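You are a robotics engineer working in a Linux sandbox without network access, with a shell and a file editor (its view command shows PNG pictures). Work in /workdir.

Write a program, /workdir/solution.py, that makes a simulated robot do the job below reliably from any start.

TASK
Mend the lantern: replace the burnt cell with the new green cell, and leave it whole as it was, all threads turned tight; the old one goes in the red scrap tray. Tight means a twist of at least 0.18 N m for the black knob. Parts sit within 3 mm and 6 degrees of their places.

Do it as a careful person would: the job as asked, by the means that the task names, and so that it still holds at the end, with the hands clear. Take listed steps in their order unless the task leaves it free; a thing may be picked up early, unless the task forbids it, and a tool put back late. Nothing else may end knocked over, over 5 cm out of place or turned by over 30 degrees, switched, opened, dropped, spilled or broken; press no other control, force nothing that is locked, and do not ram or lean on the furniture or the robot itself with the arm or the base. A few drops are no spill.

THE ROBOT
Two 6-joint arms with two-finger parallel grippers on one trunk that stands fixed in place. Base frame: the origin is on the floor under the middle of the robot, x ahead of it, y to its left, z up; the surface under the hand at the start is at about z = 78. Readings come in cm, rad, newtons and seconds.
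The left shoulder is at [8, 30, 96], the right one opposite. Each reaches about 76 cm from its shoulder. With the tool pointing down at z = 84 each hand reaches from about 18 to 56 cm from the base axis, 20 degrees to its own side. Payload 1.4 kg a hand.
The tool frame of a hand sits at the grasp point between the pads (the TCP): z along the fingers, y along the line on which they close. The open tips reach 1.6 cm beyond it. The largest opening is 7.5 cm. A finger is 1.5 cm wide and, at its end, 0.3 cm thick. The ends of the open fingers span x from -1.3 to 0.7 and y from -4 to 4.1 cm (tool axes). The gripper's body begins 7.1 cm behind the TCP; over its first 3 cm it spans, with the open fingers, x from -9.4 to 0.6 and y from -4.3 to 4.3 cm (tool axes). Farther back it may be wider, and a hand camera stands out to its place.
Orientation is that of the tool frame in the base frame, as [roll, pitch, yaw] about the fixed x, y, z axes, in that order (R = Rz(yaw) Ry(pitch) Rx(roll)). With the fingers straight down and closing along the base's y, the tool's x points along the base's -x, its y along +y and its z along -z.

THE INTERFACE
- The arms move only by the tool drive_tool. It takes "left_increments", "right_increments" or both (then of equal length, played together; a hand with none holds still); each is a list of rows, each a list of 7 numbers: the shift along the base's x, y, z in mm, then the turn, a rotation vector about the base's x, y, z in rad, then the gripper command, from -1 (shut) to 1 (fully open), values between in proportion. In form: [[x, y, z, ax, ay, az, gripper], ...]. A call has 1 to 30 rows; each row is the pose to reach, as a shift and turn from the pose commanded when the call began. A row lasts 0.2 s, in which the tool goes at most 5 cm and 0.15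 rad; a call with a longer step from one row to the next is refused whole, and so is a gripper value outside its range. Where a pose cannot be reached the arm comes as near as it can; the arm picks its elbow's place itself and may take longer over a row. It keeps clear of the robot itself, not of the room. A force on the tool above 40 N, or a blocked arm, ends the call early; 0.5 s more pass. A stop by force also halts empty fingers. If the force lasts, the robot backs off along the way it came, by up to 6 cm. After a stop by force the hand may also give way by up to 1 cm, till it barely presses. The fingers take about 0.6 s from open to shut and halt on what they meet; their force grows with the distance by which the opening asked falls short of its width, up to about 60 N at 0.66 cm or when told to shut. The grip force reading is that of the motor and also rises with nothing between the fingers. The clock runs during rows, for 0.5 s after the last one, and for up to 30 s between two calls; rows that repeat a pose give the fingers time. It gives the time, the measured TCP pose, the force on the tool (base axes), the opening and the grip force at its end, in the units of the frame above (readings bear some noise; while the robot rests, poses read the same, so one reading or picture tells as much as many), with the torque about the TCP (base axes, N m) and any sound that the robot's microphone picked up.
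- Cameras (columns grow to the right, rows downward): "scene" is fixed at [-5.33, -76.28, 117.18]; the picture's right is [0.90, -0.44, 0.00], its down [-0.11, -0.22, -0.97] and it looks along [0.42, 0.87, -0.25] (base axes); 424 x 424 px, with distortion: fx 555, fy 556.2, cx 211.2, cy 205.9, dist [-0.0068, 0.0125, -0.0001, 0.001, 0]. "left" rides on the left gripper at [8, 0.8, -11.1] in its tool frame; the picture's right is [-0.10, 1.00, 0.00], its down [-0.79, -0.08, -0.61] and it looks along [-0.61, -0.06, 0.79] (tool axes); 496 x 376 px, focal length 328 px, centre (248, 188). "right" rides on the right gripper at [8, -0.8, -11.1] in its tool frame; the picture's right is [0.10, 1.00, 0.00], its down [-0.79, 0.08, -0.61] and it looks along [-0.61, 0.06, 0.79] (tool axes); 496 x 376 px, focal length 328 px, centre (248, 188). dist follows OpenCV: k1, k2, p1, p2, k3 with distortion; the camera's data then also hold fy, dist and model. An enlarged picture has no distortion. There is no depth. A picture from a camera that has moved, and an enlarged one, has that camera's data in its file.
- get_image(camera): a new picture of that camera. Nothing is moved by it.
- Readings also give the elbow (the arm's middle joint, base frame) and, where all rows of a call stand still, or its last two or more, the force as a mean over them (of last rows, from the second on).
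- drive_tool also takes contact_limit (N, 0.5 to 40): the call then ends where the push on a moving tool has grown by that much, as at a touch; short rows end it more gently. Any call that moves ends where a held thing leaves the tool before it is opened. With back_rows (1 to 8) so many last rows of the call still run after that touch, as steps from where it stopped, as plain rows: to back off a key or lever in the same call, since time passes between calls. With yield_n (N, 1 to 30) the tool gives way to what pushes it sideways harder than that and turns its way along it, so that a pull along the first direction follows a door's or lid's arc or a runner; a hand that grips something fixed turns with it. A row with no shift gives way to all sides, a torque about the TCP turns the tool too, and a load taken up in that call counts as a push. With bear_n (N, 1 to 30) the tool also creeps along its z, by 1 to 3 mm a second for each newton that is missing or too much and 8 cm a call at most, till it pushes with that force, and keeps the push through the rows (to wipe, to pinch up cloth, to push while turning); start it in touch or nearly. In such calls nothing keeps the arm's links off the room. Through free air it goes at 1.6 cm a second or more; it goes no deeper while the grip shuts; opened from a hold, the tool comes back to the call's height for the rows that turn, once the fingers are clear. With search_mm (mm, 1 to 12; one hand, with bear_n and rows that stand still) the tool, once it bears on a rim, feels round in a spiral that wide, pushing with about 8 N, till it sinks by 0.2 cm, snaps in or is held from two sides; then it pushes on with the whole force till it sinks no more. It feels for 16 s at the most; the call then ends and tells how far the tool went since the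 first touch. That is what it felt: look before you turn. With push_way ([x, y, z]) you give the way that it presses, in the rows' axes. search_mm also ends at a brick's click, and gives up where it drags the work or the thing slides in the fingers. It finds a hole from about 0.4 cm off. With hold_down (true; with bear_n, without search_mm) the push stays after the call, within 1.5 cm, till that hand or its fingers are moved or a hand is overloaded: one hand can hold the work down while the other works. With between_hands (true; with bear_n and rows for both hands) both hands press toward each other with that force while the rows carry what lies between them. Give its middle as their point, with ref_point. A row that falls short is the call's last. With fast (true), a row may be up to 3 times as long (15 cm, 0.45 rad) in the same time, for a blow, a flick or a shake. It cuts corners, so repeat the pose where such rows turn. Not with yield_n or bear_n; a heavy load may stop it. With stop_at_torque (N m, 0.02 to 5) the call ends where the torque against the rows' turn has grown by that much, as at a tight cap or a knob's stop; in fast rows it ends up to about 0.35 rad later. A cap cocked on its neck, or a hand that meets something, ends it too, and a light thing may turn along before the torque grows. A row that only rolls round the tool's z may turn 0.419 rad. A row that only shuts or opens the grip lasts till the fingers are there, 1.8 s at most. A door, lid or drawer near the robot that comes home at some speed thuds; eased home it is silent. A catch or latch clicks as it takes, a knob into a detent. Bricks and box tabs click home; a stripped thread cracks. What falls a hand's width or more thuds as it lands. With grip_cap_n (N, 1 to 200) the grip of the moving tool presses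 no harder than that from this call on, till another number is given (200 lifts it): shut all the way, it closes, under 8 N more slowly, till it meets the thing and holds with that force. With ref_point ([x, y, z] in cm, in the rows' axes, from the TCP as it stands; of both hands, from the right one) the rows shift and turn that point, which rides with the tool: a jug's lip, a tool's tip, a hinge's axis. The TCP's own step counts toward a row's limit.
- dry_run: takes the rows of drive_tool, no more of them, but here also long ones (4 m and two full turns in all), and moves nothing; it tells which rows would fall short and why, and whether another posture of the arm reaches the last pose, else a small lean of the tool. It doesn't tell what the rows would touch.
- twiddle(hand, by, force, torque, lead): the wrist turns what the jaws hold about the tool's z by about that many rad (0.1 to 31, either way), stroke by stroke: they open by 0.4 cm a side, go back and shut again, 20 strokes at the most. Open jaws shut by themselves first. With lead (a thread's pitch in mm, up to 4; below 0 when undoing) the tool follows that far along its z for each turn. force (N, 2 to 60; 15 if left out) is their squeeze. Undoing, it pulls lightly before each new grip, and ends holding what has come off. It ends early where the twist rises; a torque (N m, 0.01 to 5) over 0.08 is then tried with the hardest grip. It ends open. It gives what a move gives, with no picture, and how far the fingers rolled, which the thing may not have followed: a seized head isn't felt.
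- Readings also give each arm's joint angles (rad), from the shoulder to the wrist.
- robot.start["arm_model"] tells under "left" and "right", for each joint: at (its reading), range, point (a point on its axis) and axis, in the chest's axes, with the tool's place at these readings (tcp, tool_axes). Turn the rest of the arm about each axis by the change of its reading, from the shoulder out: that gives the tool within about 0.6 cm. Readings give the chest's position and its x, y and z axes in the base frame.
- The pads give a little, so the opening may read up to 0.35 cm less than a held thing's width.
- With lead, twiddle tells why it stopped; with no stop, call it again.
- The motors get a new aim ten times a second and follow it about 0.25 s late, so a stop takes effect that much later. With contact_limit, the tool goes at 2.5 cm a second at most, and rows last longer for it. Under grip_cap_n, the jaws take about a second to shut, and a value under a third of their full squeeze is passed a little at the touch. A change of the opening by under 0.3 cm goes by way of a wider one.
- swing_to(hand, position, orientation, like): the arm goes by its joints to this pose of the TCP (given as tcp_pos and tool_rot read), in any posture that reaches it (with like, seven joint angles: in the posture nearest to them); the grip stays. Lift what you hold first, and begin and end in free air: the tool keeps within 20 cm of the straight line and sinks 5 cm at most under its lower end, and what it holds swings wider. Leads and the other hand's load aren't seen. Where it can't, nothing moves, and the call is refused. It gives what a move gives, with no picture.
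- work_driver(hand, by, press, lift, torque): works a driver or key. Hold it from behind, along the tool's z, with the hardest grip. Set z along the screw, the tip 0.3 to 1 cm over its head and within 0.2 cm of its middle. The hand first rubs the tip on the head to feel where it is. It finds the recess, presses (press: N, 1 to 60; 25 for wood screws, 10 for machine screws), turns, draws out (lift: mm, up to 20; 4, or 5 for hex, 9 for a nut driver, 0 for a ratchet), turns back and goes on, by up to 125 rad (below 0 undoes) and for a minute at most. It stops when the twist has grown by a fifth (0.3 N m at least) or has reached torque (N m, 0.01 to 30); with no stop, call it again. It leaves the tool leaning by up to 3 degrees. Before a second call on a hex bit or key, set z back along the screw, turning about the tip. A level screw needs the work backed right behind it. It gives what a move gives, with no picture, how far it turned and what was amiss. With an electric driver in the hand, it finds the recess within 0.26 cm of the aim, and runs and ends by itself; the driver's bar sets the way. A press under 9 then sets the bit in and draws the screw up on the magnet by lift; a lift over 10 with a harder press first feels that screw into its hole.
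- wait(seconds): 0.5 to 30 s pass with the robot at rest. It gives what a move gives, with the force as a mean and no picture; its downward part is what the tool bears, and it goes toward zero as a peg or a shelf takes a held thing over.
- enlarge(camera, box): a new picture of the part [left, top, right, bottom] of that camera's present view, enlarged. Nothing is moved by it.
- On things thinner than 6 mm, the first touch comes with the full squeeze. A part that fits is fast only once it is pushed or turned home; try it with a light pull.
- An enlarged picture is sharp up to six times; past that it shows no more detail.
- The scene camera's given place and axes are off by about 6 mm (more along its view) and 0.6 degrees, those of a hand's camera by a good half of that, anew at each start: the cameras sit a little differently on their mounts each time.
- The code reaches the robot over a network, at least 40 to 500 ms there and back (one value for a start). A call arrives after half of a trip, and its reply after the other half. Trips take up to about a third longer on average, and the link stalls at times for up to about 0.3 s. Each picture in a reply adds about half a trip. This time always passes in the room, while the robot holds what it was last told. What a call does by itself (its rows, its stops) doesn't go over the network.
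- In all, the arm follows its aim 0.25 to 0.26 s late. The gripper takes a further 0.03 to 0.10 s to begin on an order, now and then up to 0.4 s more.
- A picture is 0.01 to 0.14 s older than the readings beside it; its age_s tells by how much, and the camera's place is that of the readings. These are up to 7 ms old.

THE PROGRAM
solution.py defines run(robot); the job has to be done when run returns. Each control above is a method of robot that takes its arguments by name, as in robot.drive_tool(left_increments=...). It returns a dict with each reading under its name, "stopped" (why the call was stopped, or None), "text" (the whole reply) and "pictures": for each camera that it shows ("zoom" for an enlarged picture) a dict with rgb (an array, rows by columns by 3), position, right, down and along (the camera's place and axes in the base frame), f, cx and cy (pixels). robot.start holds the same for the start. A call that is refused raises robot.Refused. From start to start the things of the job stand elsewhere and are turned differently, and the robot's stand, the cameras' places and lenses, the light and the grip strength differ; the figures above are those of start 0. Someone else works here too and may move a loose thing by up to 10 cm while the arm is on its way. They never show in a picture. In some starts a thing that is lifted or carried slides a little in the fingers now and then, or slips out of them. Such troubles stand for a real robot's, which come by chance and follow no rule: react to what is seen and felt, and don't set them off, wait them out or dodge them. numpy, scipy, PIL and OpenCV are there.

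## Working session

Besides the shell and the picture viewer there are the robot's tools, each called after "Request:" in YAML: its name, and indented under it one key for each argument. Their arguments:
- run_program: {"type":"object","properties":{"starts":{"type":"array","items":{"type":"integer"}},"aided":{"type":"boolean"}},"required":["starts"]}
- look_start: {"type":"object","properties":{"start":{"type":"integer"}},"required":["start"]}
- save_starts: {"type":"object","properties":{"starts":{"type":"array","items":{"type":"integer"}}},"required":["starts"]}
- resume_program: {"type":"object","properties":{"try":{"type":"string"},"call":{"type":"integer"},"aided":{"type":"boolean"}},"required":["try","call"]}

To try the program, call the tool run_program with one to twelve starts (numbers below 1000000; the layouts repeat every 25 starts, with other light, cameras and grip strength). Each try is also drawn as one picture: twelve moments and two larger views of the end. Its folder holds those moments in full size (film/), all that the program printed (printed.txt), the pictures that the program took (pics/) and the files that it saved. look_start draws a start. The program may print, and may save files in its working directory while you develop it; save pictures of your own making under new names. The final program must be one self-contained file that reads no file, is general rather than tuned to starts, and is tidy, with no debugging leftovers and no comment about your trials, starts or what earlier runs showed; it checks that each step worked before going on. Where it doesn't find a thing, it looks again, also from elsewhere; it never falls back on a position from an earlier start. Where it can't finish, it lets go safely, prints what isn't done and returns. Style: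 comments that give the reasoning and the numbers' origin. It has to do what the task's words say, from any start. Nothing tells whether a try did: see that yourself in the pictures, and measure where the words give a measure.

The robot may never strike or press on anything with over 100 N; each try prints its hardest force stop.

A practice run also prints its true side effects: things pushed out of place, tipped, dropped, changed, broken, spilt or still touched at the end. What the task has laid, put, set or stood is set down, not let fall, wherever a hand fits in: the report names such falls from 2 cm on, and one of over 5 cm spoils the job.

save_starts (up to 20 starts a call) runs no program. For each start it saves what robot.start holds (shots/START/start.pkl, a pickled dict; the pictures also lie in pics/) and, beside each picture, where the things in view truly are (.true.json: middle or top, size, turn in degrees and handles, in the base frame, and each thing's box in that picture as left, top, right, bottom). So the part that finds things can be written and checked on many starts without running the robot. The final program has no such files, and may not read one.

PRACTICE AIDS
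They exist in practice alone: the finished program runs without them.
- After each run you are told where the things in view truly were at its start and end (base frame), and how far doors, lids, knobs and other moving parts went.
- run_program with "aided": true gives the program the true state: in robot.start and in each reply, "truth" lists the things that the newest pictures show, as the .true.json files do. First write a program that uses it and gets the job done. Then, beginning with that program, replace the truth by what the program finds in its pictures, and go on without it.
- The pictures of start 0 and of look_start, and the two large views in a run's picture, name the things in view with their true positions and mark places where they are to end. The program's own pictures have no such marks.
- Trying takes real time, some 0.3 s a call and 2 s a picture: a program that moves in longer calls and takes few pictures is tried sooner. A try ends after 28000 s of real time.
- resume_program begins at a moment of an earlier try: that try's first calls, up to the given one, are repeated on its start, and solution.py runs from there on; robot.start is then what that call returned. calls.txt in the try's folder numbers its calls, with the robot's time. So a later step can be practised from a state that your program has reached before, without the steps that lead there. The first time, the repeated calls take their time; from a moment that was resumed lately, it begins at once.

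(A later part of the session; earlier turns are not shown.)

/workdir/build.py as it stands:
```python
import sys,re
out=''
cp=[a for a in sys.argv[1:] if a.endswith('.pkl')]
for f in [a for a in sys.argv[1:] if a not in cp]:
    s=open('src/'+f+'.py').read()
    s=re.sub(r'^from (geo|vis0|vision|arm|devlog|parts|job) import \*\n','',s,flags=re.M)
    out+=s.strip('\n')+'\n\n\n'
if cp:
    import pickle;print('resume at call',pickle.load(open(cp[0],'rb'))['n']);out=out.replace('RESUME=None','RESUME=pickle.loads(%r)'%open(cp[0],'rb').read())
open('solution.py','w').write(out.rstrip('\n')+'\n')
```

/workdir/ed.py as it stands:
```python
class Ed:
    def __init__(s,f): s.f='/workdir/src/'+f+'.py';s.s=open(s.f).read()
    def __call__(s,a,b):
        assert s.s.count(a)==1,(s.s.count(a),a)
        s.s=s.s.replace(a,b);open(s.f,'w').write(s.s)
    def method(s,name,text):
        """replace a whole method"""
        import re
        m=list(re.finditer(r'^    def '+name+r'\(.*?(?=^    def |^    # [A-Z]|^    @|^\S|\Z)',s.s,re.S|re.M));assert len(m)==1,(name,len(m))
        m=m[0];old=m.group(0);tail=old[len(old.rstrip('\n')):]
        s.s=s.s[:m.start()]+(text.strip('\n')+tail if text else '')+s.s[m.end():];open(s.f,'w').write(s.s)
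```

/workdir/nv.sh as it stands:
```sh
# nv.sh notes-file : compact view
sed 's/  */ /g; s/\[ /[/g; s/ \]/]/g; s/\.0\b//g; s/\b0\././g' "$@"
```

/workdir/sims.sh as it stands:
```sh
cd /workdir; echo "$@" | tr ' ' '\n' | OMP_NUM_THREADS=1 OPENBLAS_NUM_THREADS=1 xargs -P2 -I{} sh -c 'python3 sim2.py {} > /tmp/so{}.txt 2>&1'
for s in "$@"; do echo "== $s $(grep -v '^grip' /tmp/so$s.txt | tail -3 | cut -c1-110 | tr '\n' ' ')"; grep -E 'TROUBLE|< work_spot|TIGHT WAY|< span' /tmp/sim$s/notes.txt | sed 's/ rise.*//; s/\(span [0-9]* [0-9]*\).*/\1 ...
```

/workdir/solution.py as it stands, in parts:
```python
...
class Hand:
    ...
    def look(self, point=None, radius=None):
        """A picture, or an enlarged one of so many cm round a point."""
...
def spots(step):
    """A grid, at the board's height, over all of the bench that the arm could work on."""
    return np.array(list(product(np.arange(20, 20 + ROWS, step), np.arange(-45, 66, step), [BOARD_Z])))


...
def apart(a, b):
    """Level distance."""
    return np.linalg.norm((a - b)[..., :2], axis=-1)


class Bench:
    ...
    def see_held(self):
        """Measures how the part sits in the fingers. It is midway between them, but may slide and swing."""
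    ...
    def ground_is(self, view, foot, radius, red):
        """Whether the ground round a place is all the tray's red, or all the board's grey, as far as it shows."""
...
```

View /workdir/m.png

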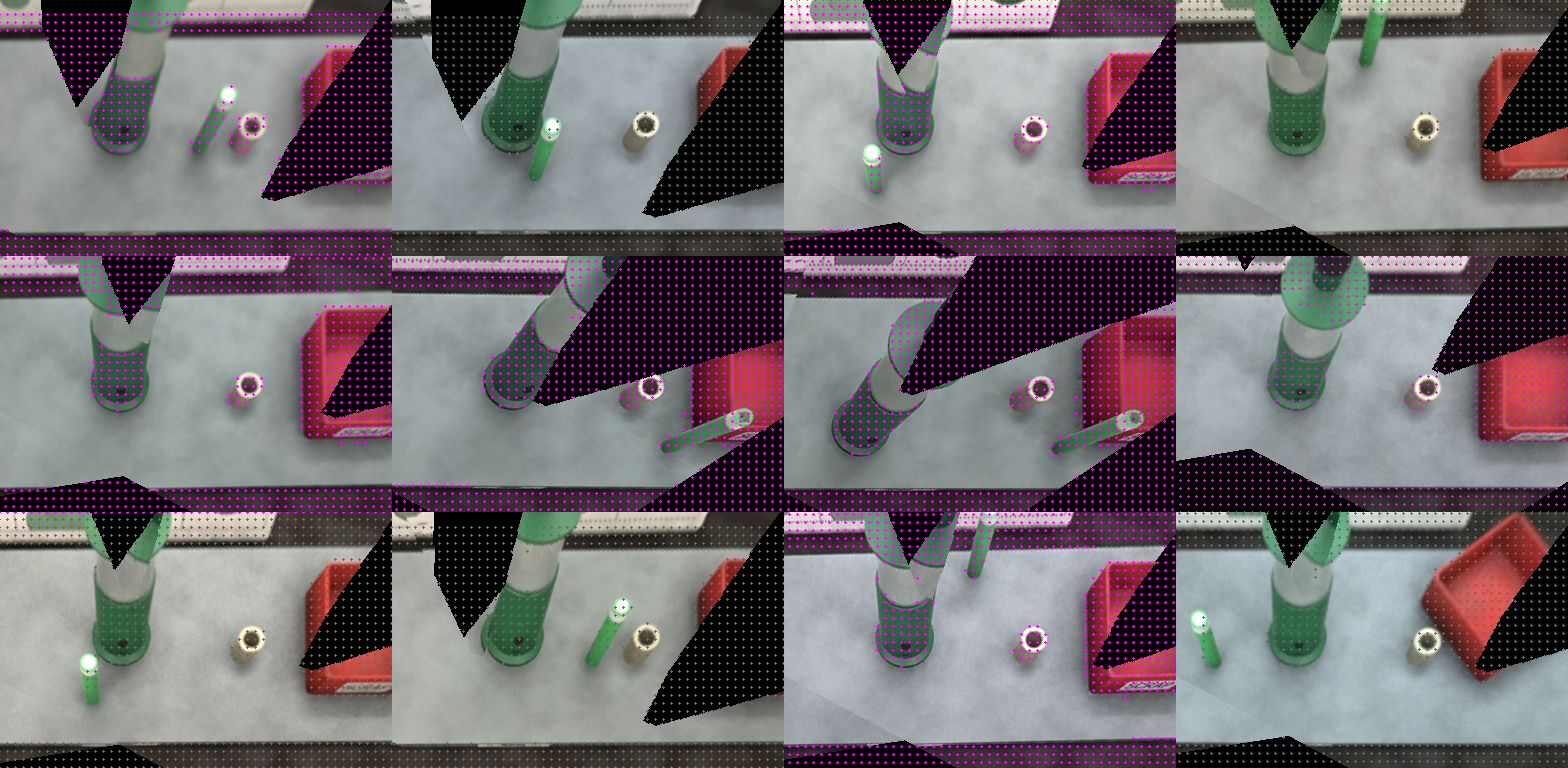

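```bash
cd /workdir; cat > e19.py <<'EOF'
from ed import Ed
r=Ed('job')
r('''        self.see_held()
        if not self.ground_is(hand.look(), foot, part.radius + 1.2, where == "tray"):
            self.bare &= apart(spots(1), foot) > 1.5
''','''        self.see_held()
        self.bare &= apart(spots(1), foot) > 1.5  # should the place turn out bad, the next try takes another
        if not self.ground_is(hand.look(), foot, part.radius + 1.2, where == "tray"):
''')
EOF
python3 e19.py; python3 build.py geo vision parts arm job dev; sh sims.sh 1 21 | cut -c1-400; python3 build.py geo vision parts arm job; python3 lint.py; cp solution.py final_031.py; cp -r src src_031; sed -n 1,60p solution.py
```

```text
== 1 The lantern is mended. t 1200.3 cpu 42 turns -0.11 [{'name': 'black knob', 'centre': [43.6, 25.1, 92.6], 'yaw': 0}, {'name': 'lantern 
 < span 75 15; ## TROUBLE the light tower doesn't go in; < span 75 15; ## TROUBLE the hat doesn't go in; < span 70 15; < span 75 15;
== 21 The lantern is mended. t 1188.8 cpu 40 turns -0.12 [{'name': 'black knob', 'centre': [43.4, 10.0, 92.6], 'yaw': 0}, {'name': 'lantern 
 < work_spot [38. 14. 78.8]; < span 85 15; < span 100 15; ## TROUBLE the light tower doesn't go in; < span 100 15; ## TROUBLE the hat doesn't go in; < span 100 15; < span 80 15;
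lines 1905 long [] trailing []
unused def run
[]
3
"""Mends the lantern, with the left arm alone.

The knob, the hat and the light tower come off and are stood on the board. The burnt cell goes to the
tray and the new one into its well. Then all goes back on, and the knob is turned tight.

Lengths are in cm, in the base frame. The tool's yaw counts from the way that leads from the shoulder,
and its lean from straight down, with the fingers pointing away from the shoulder; both are in degrees.
"""

from collections import namedtuple
from contextlib import suppress
from itertools import islice, product
from operator import itemgetter

import cv2
import numpy as np
from scipy.spatial.transform import Rotation

UP = np.array([0.0, 0.0, 1.0])
DEG = np.pi / 180


def unit(v):
    return v / np.linalg.norm(v)


def rot(v):
    """Rotation matrix of a rotation vector."""
    return cv2.Rodrigues(np.array(v, float))[0]


def rotvec(R):
    return Rotation.from_matrix(R).as_rotvec()


def turn(degrees):
    """Rotation about the vertical, anticlockwise from above."""
    return rot(UP * np.radians(degrees))


def swing(a, b):
    """Rotation vector of the shortest turn from direction a to direction b."""
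    c = np.cross(a, b)
    s = np.linalg.norm(c)
    return c * (np.arctan2(s, a @ b) / s) if s > 1e-9 else np.zeros(3)


def angle(a, b):
    return np.degrees(np.linalg.norm(swing(unit(a), unit(b))))


def wrap(degrees):
    return (degrees + 180.0) % 360.0 - 180.0


def heading(v):
    return np.degrees(np.arctan2(v[1], v[0]))


def at(xy, z):
```

Request:
run_program:
  starts: [401,402,404,406,407,410,411,414,415,418,419,423]

```text
start 401: the program ran to its end; ended at 976 s after 509 calls; force stops 0; side effects: none; picture: runs/031_start401/film.png
truly, at the start (base frame, cm): green cell middle [36.0, 28.6, 82.0], turned 102.0 degrees; light tower middle [43.5, 25.0, 86.9], turned -90.0 degrees; lantern globe middle [43.5, 25.0, 88.5], turned -90.0 degrees; lantern hat middle [43.5, 25.0, 91.4], turned -90.0 degrees; black knob middle [43.5, 25.0, 93.4], turned -90.0 degrees; red scrap tray top [42.5, -3.5, 79.2], turned -90.0 degrees; battery lead middle [42.5, -35.6, 79.0], turned to -0.0 degrees (shut 0.0, open 110.0); battery lead middle [41.9, -36.1, 78.9], turned to 0.0 degrees (shut 0.0, open 110.0); driver board middle [41.2, -38.2, 78.6], turned to -0.0 degrees (shut 0.0, open 170.0); battery middle [33.8, -38.0, 79.3], turned -4.0 degrees; battery middle [43.7, -40.4, 79.3], turned 174.0 degrees; driver board middle [35.9, -40.0, 78.6], turned to -0.0 degrees (shut 0.0, open 170.0); lantern body middle [43.5, 25.0, 86.2], turned -90.0 degrees; battery middle [50.1, -38.0, 79.3], turned 3.0 degrees; battery lead middle [35.6, -42.1, 78.9], turned to 0.0 degrees (shut 0.0, open 110.0); battery lead middle [33.9, -41.8, 79.3], turned to 0.0 degrees (shut 0.0, open 110.0)
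truly, at the end (base frame, cm): light tower middle [44.3, 25.6, 86.9], turned -96.0 degrees; lantern globe middle [44.3, 25.6, 88.5], turned -96.0 degrees; lantern hat middle [44.3, 25.6, 91.4], turned -95.0 degrees; black knob middle [44.2, 25.6, 93.4], turned -113.0 degrees; burnt cell middle [44.0, -5.0, 82.4], turned 141.0 degrees; red scrap tray top [42.6, -3.5, 79.2], turned -90.0 degrees; battery middle [33.8, -38.0, 79.3], turned -4.0 degrees; driver board middle [35.9, -40.0, 78.6], turned to -0.0 degrees (shut 0.0, open 170.0); lantern body middle [44.2, 25.6, 86.2], turned -95.0 degrees; driver board middle [33.2, -49.8, 78.6], turned to -0.0 degrees (shut 0.0, open 170.0); driver board middle [41.2, -38.2, 78.6], turned to -0.0 degrees (shut 0.0, open 170.0); grey rework board middle [42.5, 25.0, 79.5], turned -90.0 degrees; battery middle [35.9, -51.6, 79.3], turned -173.0 degrees; battery middle [43.7, -40.4, 79.3], turned 174.0 degrees; battery middle [41.3, -49.2, 79.3], turned 9.0 degrees; driver board middle [47.7, -40.2, 78.6], turned to 0.0 degrees (shut 0.0, open 170.0)
truly, parts that move: battery lead turns from 0 (shut) to 110 (open) degrees: -0 at the start, -0 to -0 on the way, -0 at the end; battery lead turns from 0 (shut) to 110 (open) degrees: 0 at the start, 0 to 0 on the way, 0 at the end; driver board turns from 0 (shut) to 170 (open) degrees: -0 at the start, -0 to -0 on the way, -0 at the end; driver board turns from 0 (shut) to 170 (open) degrees: -0 at the start, -0 to -0 on the way, -0 at the end; battery lead turns from 0 (shut) to 110 (open) degrees: 0 at the start, 0 to 0 on the way, 0 at the end; battery lead turns from 0 (shut) to 110 (open) degrees: 0 at the start, 0 to 0 on the way, 0 at the end; battery lead turns from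 0 (shut) to 110 (open) degrees: 0 at the start, 0 to 0 on the way, 0 at the end; battery lead turns from 0 (shut) to 110 (open) degrees: -0 at the start, -0 to -0 on the way, -0 at the end
The lantern is mended.

start 402: the program ran to its end; ended at 1077 s after 561 calls; force stops 0; side effects: none; picture: runs/031_start402/film.png
truly, at the start (base frame, cm): green cell middle [45.7, 10.3, 82.0], turned 165.0 degrees; light tower middle [48.5, 20.0, 86.9], turned -90.0 degrees; lantern globe middle [48.5, 20.0, 88.5], turned -90.0 degrees; lantern hat middle [48.5, 20.0, 91.4], turned -90.0 degrees; black knob middle [48.5, 20.0, 93.4], turned -90.0 degrees; red scrap tray top [47.5, -8.5, 79.2], turned -90.0 degrees; lantern body middle [48.5, 20.0, 86.2], turned -90.0 degrees; battery middle [38.8, -43.0, 79.3], turned -4.0 degrees; battery lead middle [47.5, -40.6, 79.0], turned to -0.0 degrees (shut 0.0, open 110.0); battery lead middle [46.9, -41.1, 78.9], turned to 0.0 degrees (shut 0.0, open 110.0); grey rework board middle [47.5, 20.0, 79.5], turned -90.0 degrees; battery lead middle [48.4, -40.8, 79.1], turned to 0.0 degrees (shut 0.0, open 110.0); battery lead middle [48.8, -41.6, 79.3], turned to 0.0 degrees (shut 0.0, open 110.0); driver board middle [46.2, -43.2, 78.6], turned to -0.0 degrees (shut 0.0, open 170.0); driver board middle [40.9, -45.0, 78.6], turned to -0.0 degrees (shut 0.0, open 170.0); battery middle [48.7, -45.4, 79.3], turned 174.0 degrees
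truly, at the end (base frame, cm): light tower middle [48.2, 19.9, 86.9], turned -89.0 degrees; lantern globe middle [48.2, 19.9, 88.5], turned -89.0 degrees; lantern hat middle [48.2, 19.9, 91.4], turned -89.0 degrees; black knob middle [48.2, 19.9, 93.4], turned -133.0 degrees; burnt cell middle [49.3, -9.1, 82.4], turned 139.0 degrees; red scrap tray top [47.5, -8.5, 79.2], turned -90.0 degrees; battery middle [38.8, -43.0, 79.3], turned -4.0 degrees; driver board middle [40.9, -45.0, 78.6], turned to -0.0 degrees (shut 0.0, open 170.0); lantern body middle [48.2, 19.9, 86.2], turned -90.0 degrees; driver board middle [46.2, -43.2, 78.6], turned to -0.0 degrees (shut 0.0, open 170.0); driver board middle [38.2, -54.8, 78.6], turned to -0.0 degrees (shut 0.0, open 170.0); grey rework board middle [47.5, 20.0, 79.5], turned -90.0 degrees; battery middle [48.7, -45.4, 79.3], turned 174.0 degrees; battery middle [40.9, -56.6, 79.3], turned -173.0 degrees; battery middle [46.3, -54.2, 79.3], turned 9.0 degrees; driver board middle [52.7, -45.2, 78.6], turned to 0.0 degrees (shut 0.0, open 170.0)
truly, parts that move: battery lead turns from 0 (shut) to 110 (open) degrees: -0 at the start, -0 to -0 on the way, -0 at the end; battery lead turns from 0 (shut) to 110 (open) degrees: 0 at the start, 0 to 0 on the way, 0 at the end; battery lead turns from 0 (shut) to 110 (open) degrees: 0 at the start, 0 to 0 on the way, 0 at the end; battery lead turns from 0 (shut) to 110 (open) degrees: 0 at the start, 0 to 0 on the way, 0 at the end; driver board turns from 0 (shut) to 170 (open) degrees: -0 at the start, -0 to -0 on the way, -0 at the end; driver board turns from 0 (shut) to 170 (open) degrees: -0 at the start, -0 to -0 on the way, -0 at the end; driver board turns from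 0 (shut) to 170 (open) degrees: -0 at the start, -0 to -0 on the way, -0 at the end; green press button slides from 0 (shut) to 5 (open) mm: -0 at the start, -0 to -0 on the way, -0 at the end
The lantern is mended.

start 404: the program ran to its end; ended at 987 s after 575 calls; force stops 0; side effects: none; picture: runs/031_start404/film.png
truly, at the start (base frame, cm): green cell middle [38.6, 15.9, 82.0], turned 54.0 degrees; light tower middle [48.5, 15.0, 86.9], turned -90.0 degrees; lantern globe middle [48.5, 15.0, 88.5], turned -90.0 degrees; lantern hat middle [48.5, 15.0, 91.4], turned -90.0 degrees; black knob middle [48.5, 15.0, 93.4], turned -90.0 degrees; red scrap tray top [53.6, -4.7, 79.2], turned 77.0 degrees; lantern body middle [48.5, 15.0, 86.2], turned -90.0 degrees; battery lead middle [47.5, -45.6, 79.0], turned to -0.0 degrees (shut 0.0, open 110.0); grey rework board middle [47.5, 15.0, 79.5], turned -90.0 degrees; battery lead middle [46.9, -46.1, 78.9], turned to 0.0 degrees (shut 0.0, open 110.0); battery middle [38.8, -48.0, 79.3], turned -4.0 degrees; battery lead middle [48.8, -46.6, 79.3], turned to 0.0 degrees (shut 0.0, open 110.0); driver board middle [46.2, -48.2, 78.6], turned to -0.0 degrees (shut 0.0, open 170.0); battery middle [48.7, -50.4, 79.3], turned 174.0 degrees; battery middle [55.1, -48.0, 79.3], turned 3.0 degrees; driver board middle [52.7, -50.2, 78.6], turned to 0.0 degrees (shut 0.0, open 170.0)
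truly, at the end (base frame, cm): light tower middle [48.1, 15.2, 86.9], turned -89.0 degrees; lantern globe middle [48.1, 15.2, 88.5], turned -89.0 degrees; lantern hat middle [48.0, 15.2, 91.4], turned -89.0 degrees; black knob middle [48.0, 15.2, 93.4], turned -105.0 degrees; burnt cell middle [54.1, -5.0, 82.4], turned 148.0 degrees; red scrap tray top [53.6, -4.7, 79.2], turned 77.0 degrees; battery middle [38.8, -48.0, 79.3], turned -4.0 degrees; driver board middle [40.9, -50.0, 78.6], turned to -0.0 degrees (shut 0.0, open 170.0); lantern body middle [48.0, 15.2, 86.2], turned -89.0 degrees; driver board middle [46.2, -48.2, 78.6], turned to -0.0 degrees (shut 0.0, open 170.0); grey rework board middle [47.5, 15.0, 79.5], turned -90.0 degrees; driver board middle [38.2, -59.8, 78.6], turned to -0.0 degrees (shut 0.0, open 170.0); battery middle [48.7, -50.4, 79.3], turned 174.0 degrees; battery middle [40.9, -61.6, 79.3], turned -173.0 degrees; battery middle [46.3, -59.2, 79.3], turned 9.0 degrees; driver board middle [52.7, -50.2, 78.6], turned to 0.0 degrees (shut 0.0, open 170.0)
truly, parts that move: battery lead turns from 0 (shut) to 110 (open) degrees: -0 at the start, -0 to -0 on the way, -0 at the end; battery lead turns from 0 (shut) to 110 (open) degrees: 0 at the start, 0 to 0 on the way, 0 at the end; battery lead turns from 0 (shut) to 110 (open) degrees: 0 at the start, 0 to 0 on the way, 0 at the end; driver board turns from 0 (shut) to 170 (open) degrees: -0 at the start, -0 to -0 on the way, -0 at the end; driver board turns from 0 (shut) to 170 (open) degrees: 0 at the start, 0 to 0 on the way, 0 at the end; driver board turns from 0 (shut) to 170 (open) degrees: -0 at the start, -0 to -0 on the way, -0 at the end; driver board turns from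 0 (shut) to 170 (open) degrees: -0 at the start, -0 to -0 on the way, -0 at the end; green press button slides from 0 (shut) to 5 (open) mm: -0 at the start, -0 to -0 on the way, -0 at the end
The lantern is mended.

start 406: the program ran to its end; ended at 899 s after 507 calls; force stops 0; side effects: none; picture: runs/031_start406/film.png
truly, at the start (base frame, cm): green cell middle [51.7, 16.2, 82.0], turned -13.0 degrees; light tower middle [43.5, 25.0, 86.9], turned -90.0 degrees; lantern globe middle [43.5, 25.0, 88.5], turned -90.0 degrees; lantern hat middle [43.5, 25.0, 91.4], turned -90.0 degrees; black knob middle [43.5, 25.0, 93.4], turned -90.0 degrees; red scrap tray top [42.5, -3.5, 79.2], turned -90.0 degrees; battery lead middle [42.5, -35.6, 79.0], turned to -0.0 degrees (shut 0.0, open 110.0); battery lead middle [41.9, -36.1, 78.9], turned to 0.0 degrees (shut 0.0, open 110.0); battery lead middle [43.4, -35.8, 79.1], turned to 0.0 degrees (shut 0.0, open 110.0); driver board middle [41.2, -38.2, 78.6], turned to -0.0 degrees (shut 0.0, open 170.0); battery middle [43.7, -40.4, 79.3], turned 174.0 degrees; driver board middle [35.9, -40.0, 78.6], turned to -0.0 degrees (shut 0.0, open 170.0); battery middle [50.1, -38.0, 79.3], turned 3.0 degrees; lantern body middle [43.5, 25.0, 86.2], turned -90.0 degrees; driver board middle [47.7, -40.2, 78.6], turned to 0.0 degrees (shut 0.0, open 170.0); grey rework board middle [42.5, 25.0, 79.5], turned -90.0 degrees
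truly, at the end (base frame, cm): light tower middle [43.3, 25.0, 86.9], turned -90.0 degrees; lantern globe middle [43.3, 25.0, 88.5], turned -91.0 degrees; lantern hat middle [43.3, 25.1, 91.4], turned -90.0 degrees; black knob middle [43.3, 25.0, 93.4], turned -102.0 degrees; burnt cell middle [44.1, -4.8, 82.4], turned 135.0 degrees; red scrap tray top [42.5, -3.5, 79.2], turned -90.0 degrees; battery middle [33.8, -38.0, 79.3], turned -4.0 degrees; driver board middle [35.9, -40.0, 78.6], turned to -0.0 degrees (shut 0.0, open 170.0); lantern body middle [43.3, 25.0, 86.2], turned -90.0 degrees; driver board middle [33.2, -49.8, 78.6], turned to -0.0 degrees (shut 0.0, open 170.0); driver board middle [41.2, -38.2, 78.6], turned to -0.0 degrees (shut 0.0, open 170.0); grey rework board middle [42.5, 25.0, 79.5], turned -90.0 degrees; battery middle [35.9, -51.6, 79.3], turned -173.0 degrees; battery middle [43.7, -40.4, 79.3], turned 174.0 degrees; battery middle [41.3, -49.2, 79.3], turned 9.0 degrees; driver board middle [47.7, -40.2, 78.6], turned to 0.0 degrees (shut 0.0, open 170.0)
truly, parts that move: battery lead turns from 0 (shut) to 110 (open) degrees: -0 at the start, -0 to -0 on the way, -0 at the end; battery lead turns from 0 (shut) to 110 (open) degrees: 0 at the start, 0 to 0 on the way, 0 at the end; battery lead turns from 0 (shut) to 110 (open) degrees: 0 at the start, 0 to 0 on the way, 0 at the end; driver board turns from 0 (shut) to 170 (open) degrees: -0 at the start, -0 to -0 on the way, -0 at the end; driver board turns from 0 (shut) to 170 (open) degrees: -0 at the start, -0 to -0 on the way, -0 at the end; driver board turns from 0 (shut) to 170 (open) degrees: 0 at the start, 0 to 0 on the way, 0 at the end; battery lead turns from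 0 (shut) to 110 (open) degrees: 0 at the start, 0 to 0 on the way, 0 at the end; driver board turns from 0 (shut) to 170 (open) degrees: -0 at the start, -0 to -0 on the way, -0 at the end
The lantern is mended.

start 407: the program ran to its end; ended at 1060 s after 500 calls; force stops 0; side effects: none; picture: runs/031_start407/film.png
truly, at the start (base frame, cm): green cell middle [40.6, 35.3, 82.0], turned -167.0 degrees; light tower middle [43.5, 25.0, 86.9], turned -90.0 degrees; lantern globe middle [43.5, 25.0, 88.5], turned -90.0 degrees; lantern hat middle [43.5, 25.0, 91.4], turned -90.0 degrees; black knob middle [43.5, 25.0, 93.4], turned -90.0 degrees; red scrap tray top [46.3, 1.6, 79.2], turned 127.0 degrees; battery lead middle [42.5, -35.6, 79.0], turned to -0.0 degrees (shut 0.0, open 110.0); battery lead middle [41.9, -36.1, 78.9], turned to 0.0 degrees (shut 0.0, open 110.0); battery lead middle [43.4, -35.8, 79.1], turned to 0.0 degrees (shut 0.0, open 110.0); battery lead middle [43.8, -36.6, 79.3], turned to 0.0 degrees (shut 0.0, open 110.0); driver board middle [41.2, -38.2, 78.6], turned to -0.0 degrees (shut 0.0, open 170.0); battery middle [33.8, -38.0, 79.3], turned -4.0 degrees; battery middle [43.7, -40.4, 79.3], turned 174.0 degrees; driver board middle [35.9, -40.0, 78.6], turned to -0.0 degrees (shut 0.0, open 170.0); lantern body middle [43.5, 25.0, 86.2], turned -90.0 degrees; battery middle [50.1, -38.0, 79.3], turned 3.0 degrees
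truly, at the end (base frame, cm): light tower middle [43.2, 25.0, 86.9], turned -91.0 degrees; lantern globe middle [43.2, 25.0, 88.5], turned -91.0 degrees; lantern hat middle [43.2, 25.0, 91.4], turned -92.0 degrees; black knob middle [43.2, 25.0, 93.4], turned -146.0 degrees; burnt cell middle [48.6, 1.5, 82.4], turned 143.0 degrees; red scrap tray top [46.3, 1.6, 79.2], turned 127.0 degrees; battery middle [33.8, -38.0, 79.3], turned -4.0 degrees; driver board middle [35.9, -40.0, 78.6], turned to -0.0 degrees (shut 0.0, open 170.0); lantern body middle [43.2, 25.0, 86.2], turned -90.0 degrees; driver board middle [33.2, -49.8, 78.6], turned to -0.0 degrees (shut 0.0, open 170.0); driver board middle [41.2, -38.2, 78.6], turned to -0.0 degrees (shut 0.0, open 170.0); grey rework board middle [42.5, 25.0, 79.5], turned -90.0 degrees; battery middle [35.9, -51.6, 79.3], turned -173.0 degrees; battery middle [43.7, -40.4, 79.3], turned 174.0 degrees; battery middle [41.3, -49.2, 79.3], turned 9.0 degrees; driver board middle [47.7, -40.2, 78.6], turned to 0.0 degrees (shut 0.0, open 170.0)
truly, parts that move: battery lead turns from 0 (shut) to 110 (open) degrees: -0 at the start, -0 to -0 on the way, -0 at the end; battery lead turns from 0 (shut) to 110 (open) degrees: 0 at the start, 0 to 0 on the way, 0 at the end; battery lead turns from 0 (shut) to 110 (open) degrees: 0 at the start, 0 to 0 on the way, 0 at the end; battery lead turns from 0 (shut) to 110 (open) degrees: 0 at the start, 0 to 0 on the way, 0 at the end; driver board turns from 0 (shut) to 170 (open) degrees: -0 at the start, -0 to -0 on the way, -0 at the end; driver board turns from 0 (shut) to 170 (open) degrees: -0 at the start, -0 to -0 on the way, -0 at the end; driver board turns from 0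 (shut) to 170 (open) degrees: -0 at the start, -0 to -0 on the way, -0 at the end; battery lead turns from 0 (shut) to 110 (open) degrees: 0 at the start, 0 to 0 on the way, 0 at the end
The lantern is mended.

start 410: the program ran to its end; ended at 979 s after 509 calls; force stops 0; side effects: none; picture: runs/031_start410/film.png
truly, at the start (base frame, cm): green cell middle [51.5, 23.1, 82.0], turned 165.0 degrees; light tower middle [43.5, 25.0, 86.9], turned -90.0 degrees; lantern globe middle [43.5, 25.0, 88.5], turned -90.0 degrees; lantern hat middle [43.5, 25.0, 91.4], turned -90.0 degrees; black knob middle [43.5, 25.0, 93.4], turned -90.0 degrees; battery lead middle [42.5, -35.6, 79.0], turned to -0.0 degrees (shut 0.0, open 110.0); battery lead middle [41.9, -36.1, 78.9], turned to 0.0 degrees (shut 0.0, open 110.0); battery lead middle [43.4, -35.8, 79.1], turned to 0.0 degrees (shut 0.0, open 110.0); driver board middle [41.2, -38.2, 78.6], turned to -0.0 degrees (shut 0.0, open 170.0); battery middle [33.8, -38.0, 79.3], turned -4.0 degrees; battery middle [43.7, -40.4, 79.3], turned 174.0 degrees; driver board middle [35.9, -40.0, 78.6], turned to -0.0 degrees (shut 0.0, open 170.0); battery lead middle [35.6, -42.1, 78.9], turned to 0.0 degrees (shut 0.0, open 110.0); lantern body middle [43.5, 25.0, 86.2], turned -90.0 degrees; battery middle [50.1, -38.0, 79.3], turned 3.0 degrees; driver board middle [47.7, -40.2, 78.6], turned to 0.0 degrees (shut 0.0, open 170.0)
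truly, at the end (base frame, cm): light tower middle [43.7, 25.6, 86.9], turned -99.0 degrees; lantern globe middle [43.7, 25.6, 88.5], turned -99.0 degrees; lantern hat middle [43.7, 25.6, 91.4], turned -99.0 degrees; black knob middle [43.7, 25.6, 93.4], turned -119.0 degrees; battery middle [33.8, -38.0, 79.3], turned -4.0 degrees; driver board middle [35.9, -40.0, 78.6], turned to -0.0 degrees (shut 0.0, open 170.0); lantern body middle [43.7, 25.6, 86.2], turned -97.0 degrees; driver board middle [33.2, -49.8, 78.6], turned to -0.0 degrees (shut 0.0, open 170.0); driver board middle [41.2, -38.2, 78.6], turned to -0.0 degrees (shut 0.0, open 170.0); grey rework board middle [42.5, 25.0, 79.5], turned -90.0 degrees; battery middle [35.9, -51.6, 79.3], turned -173.0 degrees; battery middle [43.7, -40.4, 79.3], turned 174.0 degrees; battery middle [41.3, -49.2, 79.3], turned 9.0 degrees; driver board middle [47.7, -40.2, 78.6], turned to 0.0 degrees (shut 0.0, open 170.0); battery tray middle [46.5, -45.0, 79.1], turned -90.0 degrees; driver board middle [44.3, -51.0, 78.6], turned to -0.0 degrees (shut 0.0, open 170.0)
truly, parts that move: battery lead turns from 0 (shut) to 110 (open) degrees: -0 at the start, -0 to -0 on the way, -0 at the end; battery lead turns from 0 (shut) to 110 (open) degrees: 0 at the start, 0 to 0 on the way, 0 at the end; battery lead turns from 0 (shut) to 110 (open) degrees: 0 at the start, 0 to 0 on the way, 0 at the end; driver board turns from 0 (shut) to 170 (open) degrees: -0 at the start, -0 to -0 on the way, -0 at the end; driver board turns from 0 (shut) to 170 (open) degrees: -0 at the start, -0 to -0 on the way, -0 at the end; battery lead turns from 0 (shut) to 110 (open) degrees: 0 at the start, 0 to 0 on the way, 0 at the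 end; driver board turns from 0 (shut) to 170 (open) degrees: 0 at the start, 0 to 0 on the way, 0 at the end; battery lead turns from 0 (shut) to 110 (open) degrees: -0 at the start, -0 to -0 on the way, -0 at the end
The lantern is mended.

start 411: the program ran to its end; ended at 956 s after 537 calls; force stops 0; side effects: none; picture: runs/031_start411/film.png
truly, at the start (base frame, cm): green cell middle [40.4, -4.4, 82.0], turned 41.0 degrees; light tower middle [48.5, 10.0, 86.9], turned -90.0 degrees; lantern globe middle [48.5, 10.0, 88.5], turned -90.0 degrees; lantern hat middle [48.5, 10.0, 91.4], turned -90.0 degrees; black knob middle [48.5, 10.0, 93.4], turned -90.0 degrees; red scrap tray middle [52.1, -12.9, 80.5], turned 53.0 degrees; lantern body middle [48.5, 10.0, 86.2], turned -90.0 degrees; grey rework board middle [47.5, 10.0, 79.5], turned -90.0 degrees; battery tray middle [51.5, -60.0, 79.1], turned -90.0 degrees; lantern leaflet middle [72.5, 10.0, 91.3], turned -90.0 degrees
truly, at the end (base frame, cm): light tower middle [48.4, 9.8, 86.9], turned -90.0 degrees; lantern globe middle [48.4, 9.8, 88.5], turned -91.0 degrees; lantern hat middle [48.4, 9.8, 91.4], turned -91.0 degrees; black knob middle [48.3, 9.8, 93.4], turned -23.0 degrees; burnt cell middle [52.6, -13.3, 82.4], turned 134.0 degrees; red scrap tray top [52.1, -12.9, 79.2], turned 53.0 degrees; battery middle [38.8, -53.0, 79.3], turned -4.0 degrees; driver board middle [40.9, -55.0, 78.6], turned to -0.0 degrees (shut 0.0, open 170.0); lantern body middle [48.3, 9.8, 86.2], turned -89.0 degrees; driver board middle [46.2, -53.2, 78.6], turned to -0.0 degrees (shut 0.0, open 170.0); grey rework board middle [47.5, 10.0, 79.5], turned -90.0 degrees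; battery middle [48.7, -55.4, 79.3], turned 174.0 degrees; driver board middle [38.2, -64.8, 78.6], turned to -0.0 degrees (shut 0.0, open 170.0); driver board middle [52.7, -55.2, 78.6], turned to 0.0 degrees (shut 0.0, open 170.0); battery middle [40.9, -66.6, 79.3], turned -173.0 degrees; battery middle [55.1, -53.0, 79.3], turned 3.0 degrees
truly, parts that move: driver board turns from 0 (shut) to 170 (open) degrees: 0 at the start, 0 to 0 on the way, 0 at the end; driver board turns from 0 (shut) to 170 (open) degrees: -0 at the start, -0 to -0 on the way, -0 at the end; driver board turns from 0 (shut) to 170 (open) degrees: -0 at the start, -0 to -0 on the way, -0 at the end; driver board turns from 0 (shut) to 170 (open) degrees: 0 at the start, 0 to 0 on the way, 0 at the end; green press button slides from 0 (shut) to 5 (open) mm: -0 at the start, -0 to -0 on the way, -0 at the end; driver board turns from 0 (shut) to 170 (open) degrees: -0 at the start, -0 to -0 on the way, -0 at the end
The lantern is mended.

start 414: the program ran to its end; ended at 1008 s after 525 calls; force stops 0; side effects: none; picture: runs/031_start414/film.png
truly, at the start (base frame, cm): green cell middle [42.8, 5.5, 82.0], turned -105.0 degrees; light tower middle [48.5, 20.0, 86.9], turned -90.0 degrees; lantern globe middle [48.5, 20.0, 88.5], turned -90.0 degrees; lantern hat middle [48.5, 20.0, 91.4], turned -90.0 degrees; black knob middle [48.5, 20.0, 93.4], turned -90.0 degrees; lantern body middle [48.5, 20.0, 86.2], turned -90.0 degrees; battery middle [38.8, -43.0, 79.3], turned -4.0 degrees; battery lead middle [47.5, -40.6, 79.0], turned to -0.0 degrees (shut 0.0, open 110.0); battery lead middle [46.9, -41.1, 78.9], turned to 0.0 degrees (shut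 0.0, open 110.0); grey rework board middle [47.5, 20.0, 79.5], turned -90.0 degrees; battery lead middle [48.8, -41.6, 79.3], turned to 0.0 degrees (shut 0.0, open 110.0); driver board middle [46.2, -43.2, 78.6], turned to -0.0 degrees (shut 0.0, open 170.0); driver board middle [40.9, -45.0, 78.6], turned to -0.0 degrees (shut 0.0, open 170.0); battery middle [48.7, -45.4, 79.3], turned 174.0 degrees; driver board middle [52.7, -45.2, 78.6], turned to 0.0 degrees (shut 0.0, open 170.0); red scrap tray middle [47.5, -8.5, 80.5], turned -90.0 degrees
truly, at the end (base frame, cm): light tower middle [48.5, 20.1, 86.9], turned -90.0 degrees; lantern globe middle [48.4, 20.1, 88.5], turned -90.0 degrees; lantern hat middle [48.4, 20.1, 91.4], turned -90.0 degrees; black knob middle [48.5, 20.1, 93.4], turned -12.0 degrees; burnt cell middle [49.3, -9.1, 82.4], turned 135.0 degrees; red scrap tray top [47.5, -8.5, 79.2], turned -90.0 degrees; battery middle [38.8, -43.0, 79.3], turned -4.0 degrees; driver board middle [40.9, -45.0, 78.6], turned to -0.0 degrees (shut 0.0, open 170.0); lantern body middle [48.5, 20.1, 86.2], turned -90.0 degrees; grey rework board middle [47.5, 20.0, 79.5], turned -90.0 degrees; driver board middle [38.2, -54.8, 78.6], turned to -0.0 degrees (shut 0.0, open 170.0); driver board middle [46.2, -43.2, 78.6], turned to -0.0 degrees (shut 0.0, open 170.0); battery middle [40.9, -56.6, 79.3], turned -173.0 degrees; battery middle [48.7, -45.4, 79.3], turned 174.0 degrees; battery middle [46.3, -54.2, 79.3], turned 9.0 degrees; driver board middle [52.7, -45.2, 78.6], turned to 0.0 degrees (shut 0.0, open 170.0)
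truly, parts that move: battery lead turns from 0 (shut) to 110 (open) degrees: -0 at the start, -0 to -0 on the way, -0 at the end; battery lead turns from 0 (shut) to 110 (open) degrees: 0 at the start, 0 to 0 on the way, 0 at the end; battery lead turns from 0 (shut) to 110 (open) degrees: 0 at the start, 0 to 0 on the way, 0 at the end; driver board turns from 0 (shut) to 170 (open) degrees: -0 at the start, -0 to -0 on the way, -0 at the end; driver board turns from 0 (shut) to 170 (open) degrees: -0 at the start, -0 to -0 on the way, -0 at the end; driver board turns from 0 (shut) to 170 (open) degrees: 0 at the start, 0 to 0 on the way, 0 at the end; driver board turns from 0 (shut) to 170 (open) degrees: -0 at the start, -0 to -0 on the way, -0 at the end; battery lead turns from 0 (shut) to 110 (open) degrees: 0 at the start, 0 to 0 on the way, 0 at the end
The lantern is mended.

start 415: the program ran to its end; ended at 1204 s after 571 calls; force stops 0; side effects: none; picture: runs/031_start415/film.png
truly, at the start (base frame, cm): green cell middle [42.4, 17.3, 82.0], turned 92.0 degrees; light tower middle [48.5, 20.0, 86.9], turned -90.0 degrees; lantern globe middle [48.5, 20.0, 88.5], turned -90.0 degrees; lantern hat middle [48.5, 20.0, 91.4], turned -90.0 degrees; black knob middle [48.5, 20.0, 93.4], turned -90.0 degrees; red scrap tray top [47.5, -8.5, 79.2], turned -90.0 degrees; lantern body middle [48.5, 20.0, 86.2], turned -90.0 degrees; battery middle [38.8, -43.0, 79.3], turned -4.0 degrees; battery lead middle [46.9, -41.1, 78.9], turned to 0.0 degrees (shut 0.0, open 110.0); grey rework board middle [47.5, 20.0, 79.5], turned -90.0 degrees; driver board middle [46.2, -43.2, 78.6], turned to -0.0 degrees (shut 0.0, open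 170.0); driver board middle [40.9, -45.0, 78.6], turned to -0.0 degrees (shut 0.0, open 170.0); battery middle [48.7, -45.4, 79.3], turned 174.0 degrees; driver board middle [52.7, -45.2, 78.6], turned to 0.0 degrees (shut 0.0, open 170.0); red scrap tray middle [47.5, -8.5, 80.5], turned -90.0 degrees; battery tray middle [51.5, -50.0, 79.1], turned -90.0 degrees
truly, at the end (base frame, cm): light tower middle [48.2, 20.1, 86.9], turned -90.0 degrees; lantern globe middle [48.2, 20.1, 88.5], turned -91.0 degrees; lantern hat middle [48.2, 20.1, 91.4], turned -91.0 degrees; black knob middle [48.2, 20.0, 93.4], turned -54.0 degrees; burnt cell middle [49.1, -10.3, 82.4], turned 141.0 degrees; red scrap tray top [47.5, -8.5, 79.2], turned -90.0 degrees; battery middle [38.8, -43.0, 79.3], turned -4.0 degrees; driver board middle [40.9, -45.0, 78.6], turned to -0.0 degrees (shut 0.0, open 170.0); lantern body middle [48.2, 20.0, 86.2], turned -90.0 degrees; driver board middle [38.2, -54.8, 78.6], turned to -0.0 degrees (shut 0.0, open 170.0); driver board middle [46.2, -43.2, 78.6], turned to -0.0 degrees (shut 0.0, open 170.0); grey rework board middle [47.5, 20.0, 79.5], turned -90.0 degrees; battery middle [40.9, -56.6, 79.3], turned -173.0 degrees; battery middle [48.7, -45.4, 79.3], turned 174.0 degrees; battery middle [46.3, -54.2, 79.3], turned 9.0 degrees; driver board middle [52.7, -45.2, 78.6], turned to 0.0 degrees (shut 0.0, open 170.0)
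truly, parts that move: battery lead turns from 0 (shut) to 110 (open) degrees: 0 at the start, 0 to 0 on the way, 0 at the end; driver board turns from 0 (shut) to 170 (open) degrees: -0 at the start, -0 to -0 on the way, -0 at the end; driver board turns from 0 (shut) to 170 (open) degrees: -0 at the start, -0 to -0 on the way, -0 at the end; driver board turns from 0 (shut) to 170 (open) degrees: 0 at the start, 0 to 0 on the way, 0 at the end; driver board turns from 0 (shut) to 170 (open) degrees: -0 at the start, -0 to -0 on the way, -0 at the end; green press button slides from 0 (shut) to 5 (open) mm: -0 at the start, -0 to -0 on the way, -0 at the end
The lantern is mended.

start 418: the program ran to its end; ended at 968 s after 552 calls; force stops 0; side effects: none; picture: runs/031_start418/film.png
truly, at the start (base frame, cm): green cell middle [52.0, 29.6, 82.0], turned -96.0 degrees; light tower middle [48.5, 20.0, 86.9], turned -90.0 degrees; lantern globe middle [48.5, 20.0, 88.5], turned -90.0 degrees; lantern hat middle [48.5, 20.0, 91.4], turned -90.0 degrees; black knob middle [48.5, 20.0, 93.4], turned -90.0 degrees; red scrap tray top [38.3, 3.4, 79.2], turned 176.0 degrees; lantern body middle [48.5, 20.0, 86.2], turned -90.0 degrees; battery middle [38.8, -43.0, 79.3], turned -4.0 degrees; grey rework board middle [47.5, 20.0, 79.5], turned -90.0 degrees; battery lead middle [47.5, -40.6, 79.0], turned to -0.0 degrees (shut 0.0, open 110.0); battery lead middle [46.9, -41.1, 78.9], turned to 0.0 degrees (shut 0.0, open 110.0); battery lead middle [48.8, -41.6, 79.3], turned to 0.0 degrees (shut 0.0, open 110.0); driver board middle [46.2, -43.2, 78.6], turned to -0.0 degrees (shut 0.0, open 170.0); driver board middle [40.9,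 -45.0, 78.6], turned to -0.0 degrees (shut 0.0, open 170.0); battery middle [48.7, -45.4, 79.3], turned 174.0 degrees; driver board middle [52.7, -45.2, 78.6], turned to 0.0 degrees (shut 0.0, open 170.0)
truly, at the end (base frame, cm): light tower middle [48.3, 20.1, 86.9], turned -90.0 degrees; lantern globe middle [48.3, 20.1, 88.5], turned -90.0 degrees; lantern hat middle [48.3, 20.1, 91.4], turned -95.0 degrees; black knob middle [48.4, 20.1, 93.4], turned -111.0 degrees; burnt cell middle [38.3, 3.3, 82.4], turned 144.0 degrees; red scrap tray top [37.3, 3.7, 79.2], turned -175.0 degrees; battery middle [38.8, -43.0, 79.3], turned -4.0 degrees; driver board middle [40.9, -45.0, 78.6], turned to -0.0 degrees (shut 0.0, open 170.0); lantern body middle [48.4, 20.1, 86.2], turned -90.0 degrees; driver board middle [46.2, -43.2, 78.6], turned to -0.0 degrees (shut 0.0, open 170.0); driver board middle [38.2, -54.8, 78.6], turned to -0.0 degrees (shut 0.0, open 170.0); grey rework board middle [47.5, 20.0, 79.5], turned -90.0 degrees; battery middle [48.7, -45.4, 79.3], turned 174.0 degrees; battery middle [40.9, -56.6, 79.3], turned -173.0 degrees; battery middle [46.3, -54.2, 79.3], turned 9.0 degrees; red scrap tray middle [37.3, 3.7, 80.5], turned -175.0 degrees
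truly, parts that move: battery lead turns from 0 (shut) to 110 (open) degrees: -0 at the start, -0 to -0 on the way, -0 at the end; battery lead turns from 0 (shut) to 110 (open) degrees: 0 at the start, 0 to 0 on the way, 0 at the end; battery lead turns from 0 (shut) to 110 (open) degrees: 0 at the start, 0 to 0 on the way, 0 at the end; driver board turns from 0 (shut) to 170 (open) degrees: -0 at the start, -0 to -0 on the way, -0 at the end; driver board turns from 0 (shut) to 170 (open) degrees: -0 at the start, -0 to -0 on the way, -0 at the end; driver board turns from 0 (shut) to 170 (open) degrees: 0 at the start, 0 to 0 on the way, 0 at the end; driver board turns from 0 (shut) to 170 (open) degrees: -0 at the start, -0 to -0 on the way, -0 at the end; battery lead turns from 0 (shut) to 110 (open) degrees: 0 at the start, 0 to 0 on the way, 0 at the end
The lantern is mended.

start 419: the program ran to its end; ended at 1182 s after 616 calls; force stops 0; side effects: none; picture: runs/031_start419/film.png
truly, at the start (base frame, cm): green cell middle [48.5, 22.1, 82.0], turned -157.0 degrees; light tower middle [48.5, 15.0, 86.9], turned -90.0 degrees; lantern globe middle [48.5, 15.0, 88.5], turned -90.0 degrees; lantern hat middle [48.5, 15.0, 91.4], turned -90.0 degrees; black knob middle [48.5, 15.0, 93.4], turned -90.0 degrees; red scrap tray top [50.2, -8.9, 79.2], turned -177.0 degrees; lantern body middle [48.5, 15.0, 86.2], turned -90.0 degrees; battery lead middle [47.5, -45.6, 79.0], turned to -0.0 degrees (shut 0.0, open 110.0); battery lead middle [46.9, -46.1, 78.9], turned to 0.0 degrees (shut 0.0, open 110.0); battery middle [38.8, -48.0, 79.3], turned -4.0 degrees; grey rework board middle [47.5, 15.0, 79.5], turned -90.0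 degrees; battery lead middle [48.8, -46.6, 79.3], turned to 0.0 degrees (shut 0.0, open 110.0); driver board middle [46.2, -48.2, 78.6], turned to -0.0 degrees (shut 0.0, open 170.0); battery middle [48.7, -50.4, 79.3], turned 174.0 degrees; battery middle [55.1, -48.0, 79.3], turned 3.0 degrees; driver board middle [52.7, -50.2, 78.6], turned to 0.0 degrees (shut 0.0, open 170.0)
truly, at the end (base frame, cm): light tower middle [48.9, 15.0, 86.9], turned -91.0 degrees; lantern globe middle [48.9, 15.1, 88.5], turned -91.0 degrees; lantern hat middle [48.9, 15.0, 91.4], turned -53.0 degrees; black knob middle [48.9, 15.0, 93.4], turned -115.0 degrees; burnt cell middle [49.8, -10.7, 82.4], turned 139.0 degrees; red scrap tray top [50.2, -8.9, 79.2], turned -177.0 degrees; battery middle [38.8, -48.0, 79.3], turned -4.0 degrees; driver board middle [40.9, -50.0, 78.6], turned to -0.0 degrees (shut 0.0, open 170.0); driver board middle [46.2, -48.2, 78.6], turned to -0.0 degrees (shut 0.0, open 170.0); lantern body middle [48.9, 15.0, 86.2], turned -89.0 degrees; grey rework board middle [47.5, 15.0, 79.5], turned -90.0 degrees; driver board middle [38.2, -59.8, 78.6], turned to -0.0 degrees (shut 0.0, open 170.0); battery middle [48.7, -50.4, 79.3], turned 174.0 degrees; battery middle [40.9, -61.6, 79.3], turned -173.0 degrees; battery middle [46.3, -59.2, 79.3], turned 9.0 degrees; driver board middle [52.7, -50.2, 78.6], turned to 0.0 degrees (shut 0.0, open 170.0)
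truly, parts that move: battery lead turns from 0 (shut) to 110 (open) degrees: -0 at the start, -0 to -0 on the way, -0 at the end; battery lead turns from 0 (shut) to 110 (open) degrees: 0 at the start, 0 to 0 on the way, 0 at the end; battery lead turns from 0 (shut) to 110 (open) degrees: 0 at the start, 0 to 0 on the way, 0 at the end; driver board turns from 0 (shut) to 170 (open) degrees: -0 at the start, -0 to -0 on the way, -0 at the end; driver board turns from 0 (shut) to 170 (open) degrees: 0 at the start, 0 to 0 on the way, 0 at the end; driver board turns from 0 (shut) to 170 (open) degrees: -0 at the start, -0 to -0 on the way, -0 at the end; driver board turns from 0 (shut) to 170 (open) degrees: -0 at the start, -0 to -0 on the way, -0 at the end; driver board turns from 0 (shut) to 170 (open) degrees: -0 at the start, -0 to -0 on the way, -0 at the end
The lantern is mended.

start 423: the program ran to its end; ended at 1019 s after 556 calls; force stops 0; side effects: none; picture: runs/031_start423/film.png
truly, at the start (base frame, cm): green cell middle [53.0, 8.2, 82.0], turned -29.0 degrees; light tower middle [48.5, 15.0, 86.9], turned -90.0 degrees; lantern globe middle [48.5, 15.0, 88.5], turned -90.0 degrees; lantern hat middle [48.5, 15.0, 91.4], turned -90.0 degrees; black knob middle [48.5, 15.0, 93.4], turned -90.0 degrees; red scrap tray top [50.4, -9.0, 79.2], turned -167.0 degrees; lantern body middle [48.5, 15.0, 86.2], turned -90.0 degrees; grey rework board middle [47.5, 15.0, 79.5], turned -90.0 degrees; battery lead middle [47.5, -45.6, 79.0], turned to -0.0 degrees (shut 0.0, open 110.0); battery lead middle [46.9, -46.1, 78.9], turned to 0.0 degrees (shut 0.0, open 110.0); battery lead middle [48.4, -45.8, 79.1], turned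 to 0.0 degrees (shut 0.0, open 110.0); battery lead middle [48.8, -46.6, 79.3], turned to 0.0 degrees (shut 0.0, open 110.0); driver board middle [46.2, -48.2, 78.6], turned to -0.0 degrees (shut 0.0, open 170.0); battery middle [48.7, -50.4, 79.3], turned 174.0 degrees; red scrap tray middle [50.4, -9.0, 80.5], turned -167.0 degrees; battery middle [55.1, -48.0, 79.3], turned 3.0 degrees
truly, at the end (base frame, cm): light tower middle [48.2, 15.2, 86.9], turned -91.0 degrees; lantern globe middle [48.2, 15.2, 88.5], turned -91.0 degrees; lantern hat middle [48.3, 15.2, 91.4], turned -92.0 degrees; black knob middle [48.3, 15.1, 93.4], turned -25.0 degrees; burnt cell middle [51.0, -8.7, 82.4], turned 141.0 degrees; red scrap tray top [50.4, -9.0, 79.2], turned -166.0 degrees; battery middle [38.8, -48.0, 79.3], turned -4.0 degrees; driver board middle [40.9, -50.0, 78.6], turned to -0.0 degrees (shut 0.0, open 170.0); lantern body middle [48.3, 15.1, 86.2], turned -90.0 degrees; driver board middle [46.2, -48.2, 78.6], turned to -0.0 degrees (shut 0.0, open 170.0); grey rework board middle [47.5, 15.0, 79.5], turned -90.0 degrees; driver board middle [38.2, -59.8, 78.6], turned to -0.0 degrees (shut 0.0, open 170.0); battery middle [48.7, -50.4, 79.3], turned 174.0 degrees; battery middle [40.9, -61.6, 79.3], turned -173.0 degrees; battery middle [46.3, -59.2, 79.3], turned 9.0 degrees; driver board middle [52.7, -50.2, 78.6], turned to 0.0 degrees (shut 0.0, open 170.0)
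truly, parts that move: battery lead turns from 0 (shut) to 110 (open) degrees: -0 at the start, -0 to -0 on the way, -0 at the end; battery lead turns from 0 (shut) to 110 (open) degrees: 0 at the start, 0 to 0 on the way, 0 at the end; battery lead turns from 0 (shut) to 110 (open) degrees: 0 at the start, 0 to 0 on the way, 0 at the end; battery lead turns from 0 (shut) to 110 (open) degrees: 0 at the start, 0 to 0 on the way, 0 at the end; driver board turns from 0 (shut) to 170 (open) degrees: -0 at the start, -0 to -0 on the way, -0 at the end; driver board turns from 0 (shut) to 170 (open) degrees: -0 at the start, -0 to -0 on the way, -0 at the end; driver board turns from 0 (shut) to 170 (open) degrees: 0 at the start, 0 to 0 on the way, 0 at the end; driver board turns from 0 (shut) to 170 (open) degrees: -0 at the start, -0 to -0 on the way, -0 at the end
The lantern is mended.
```

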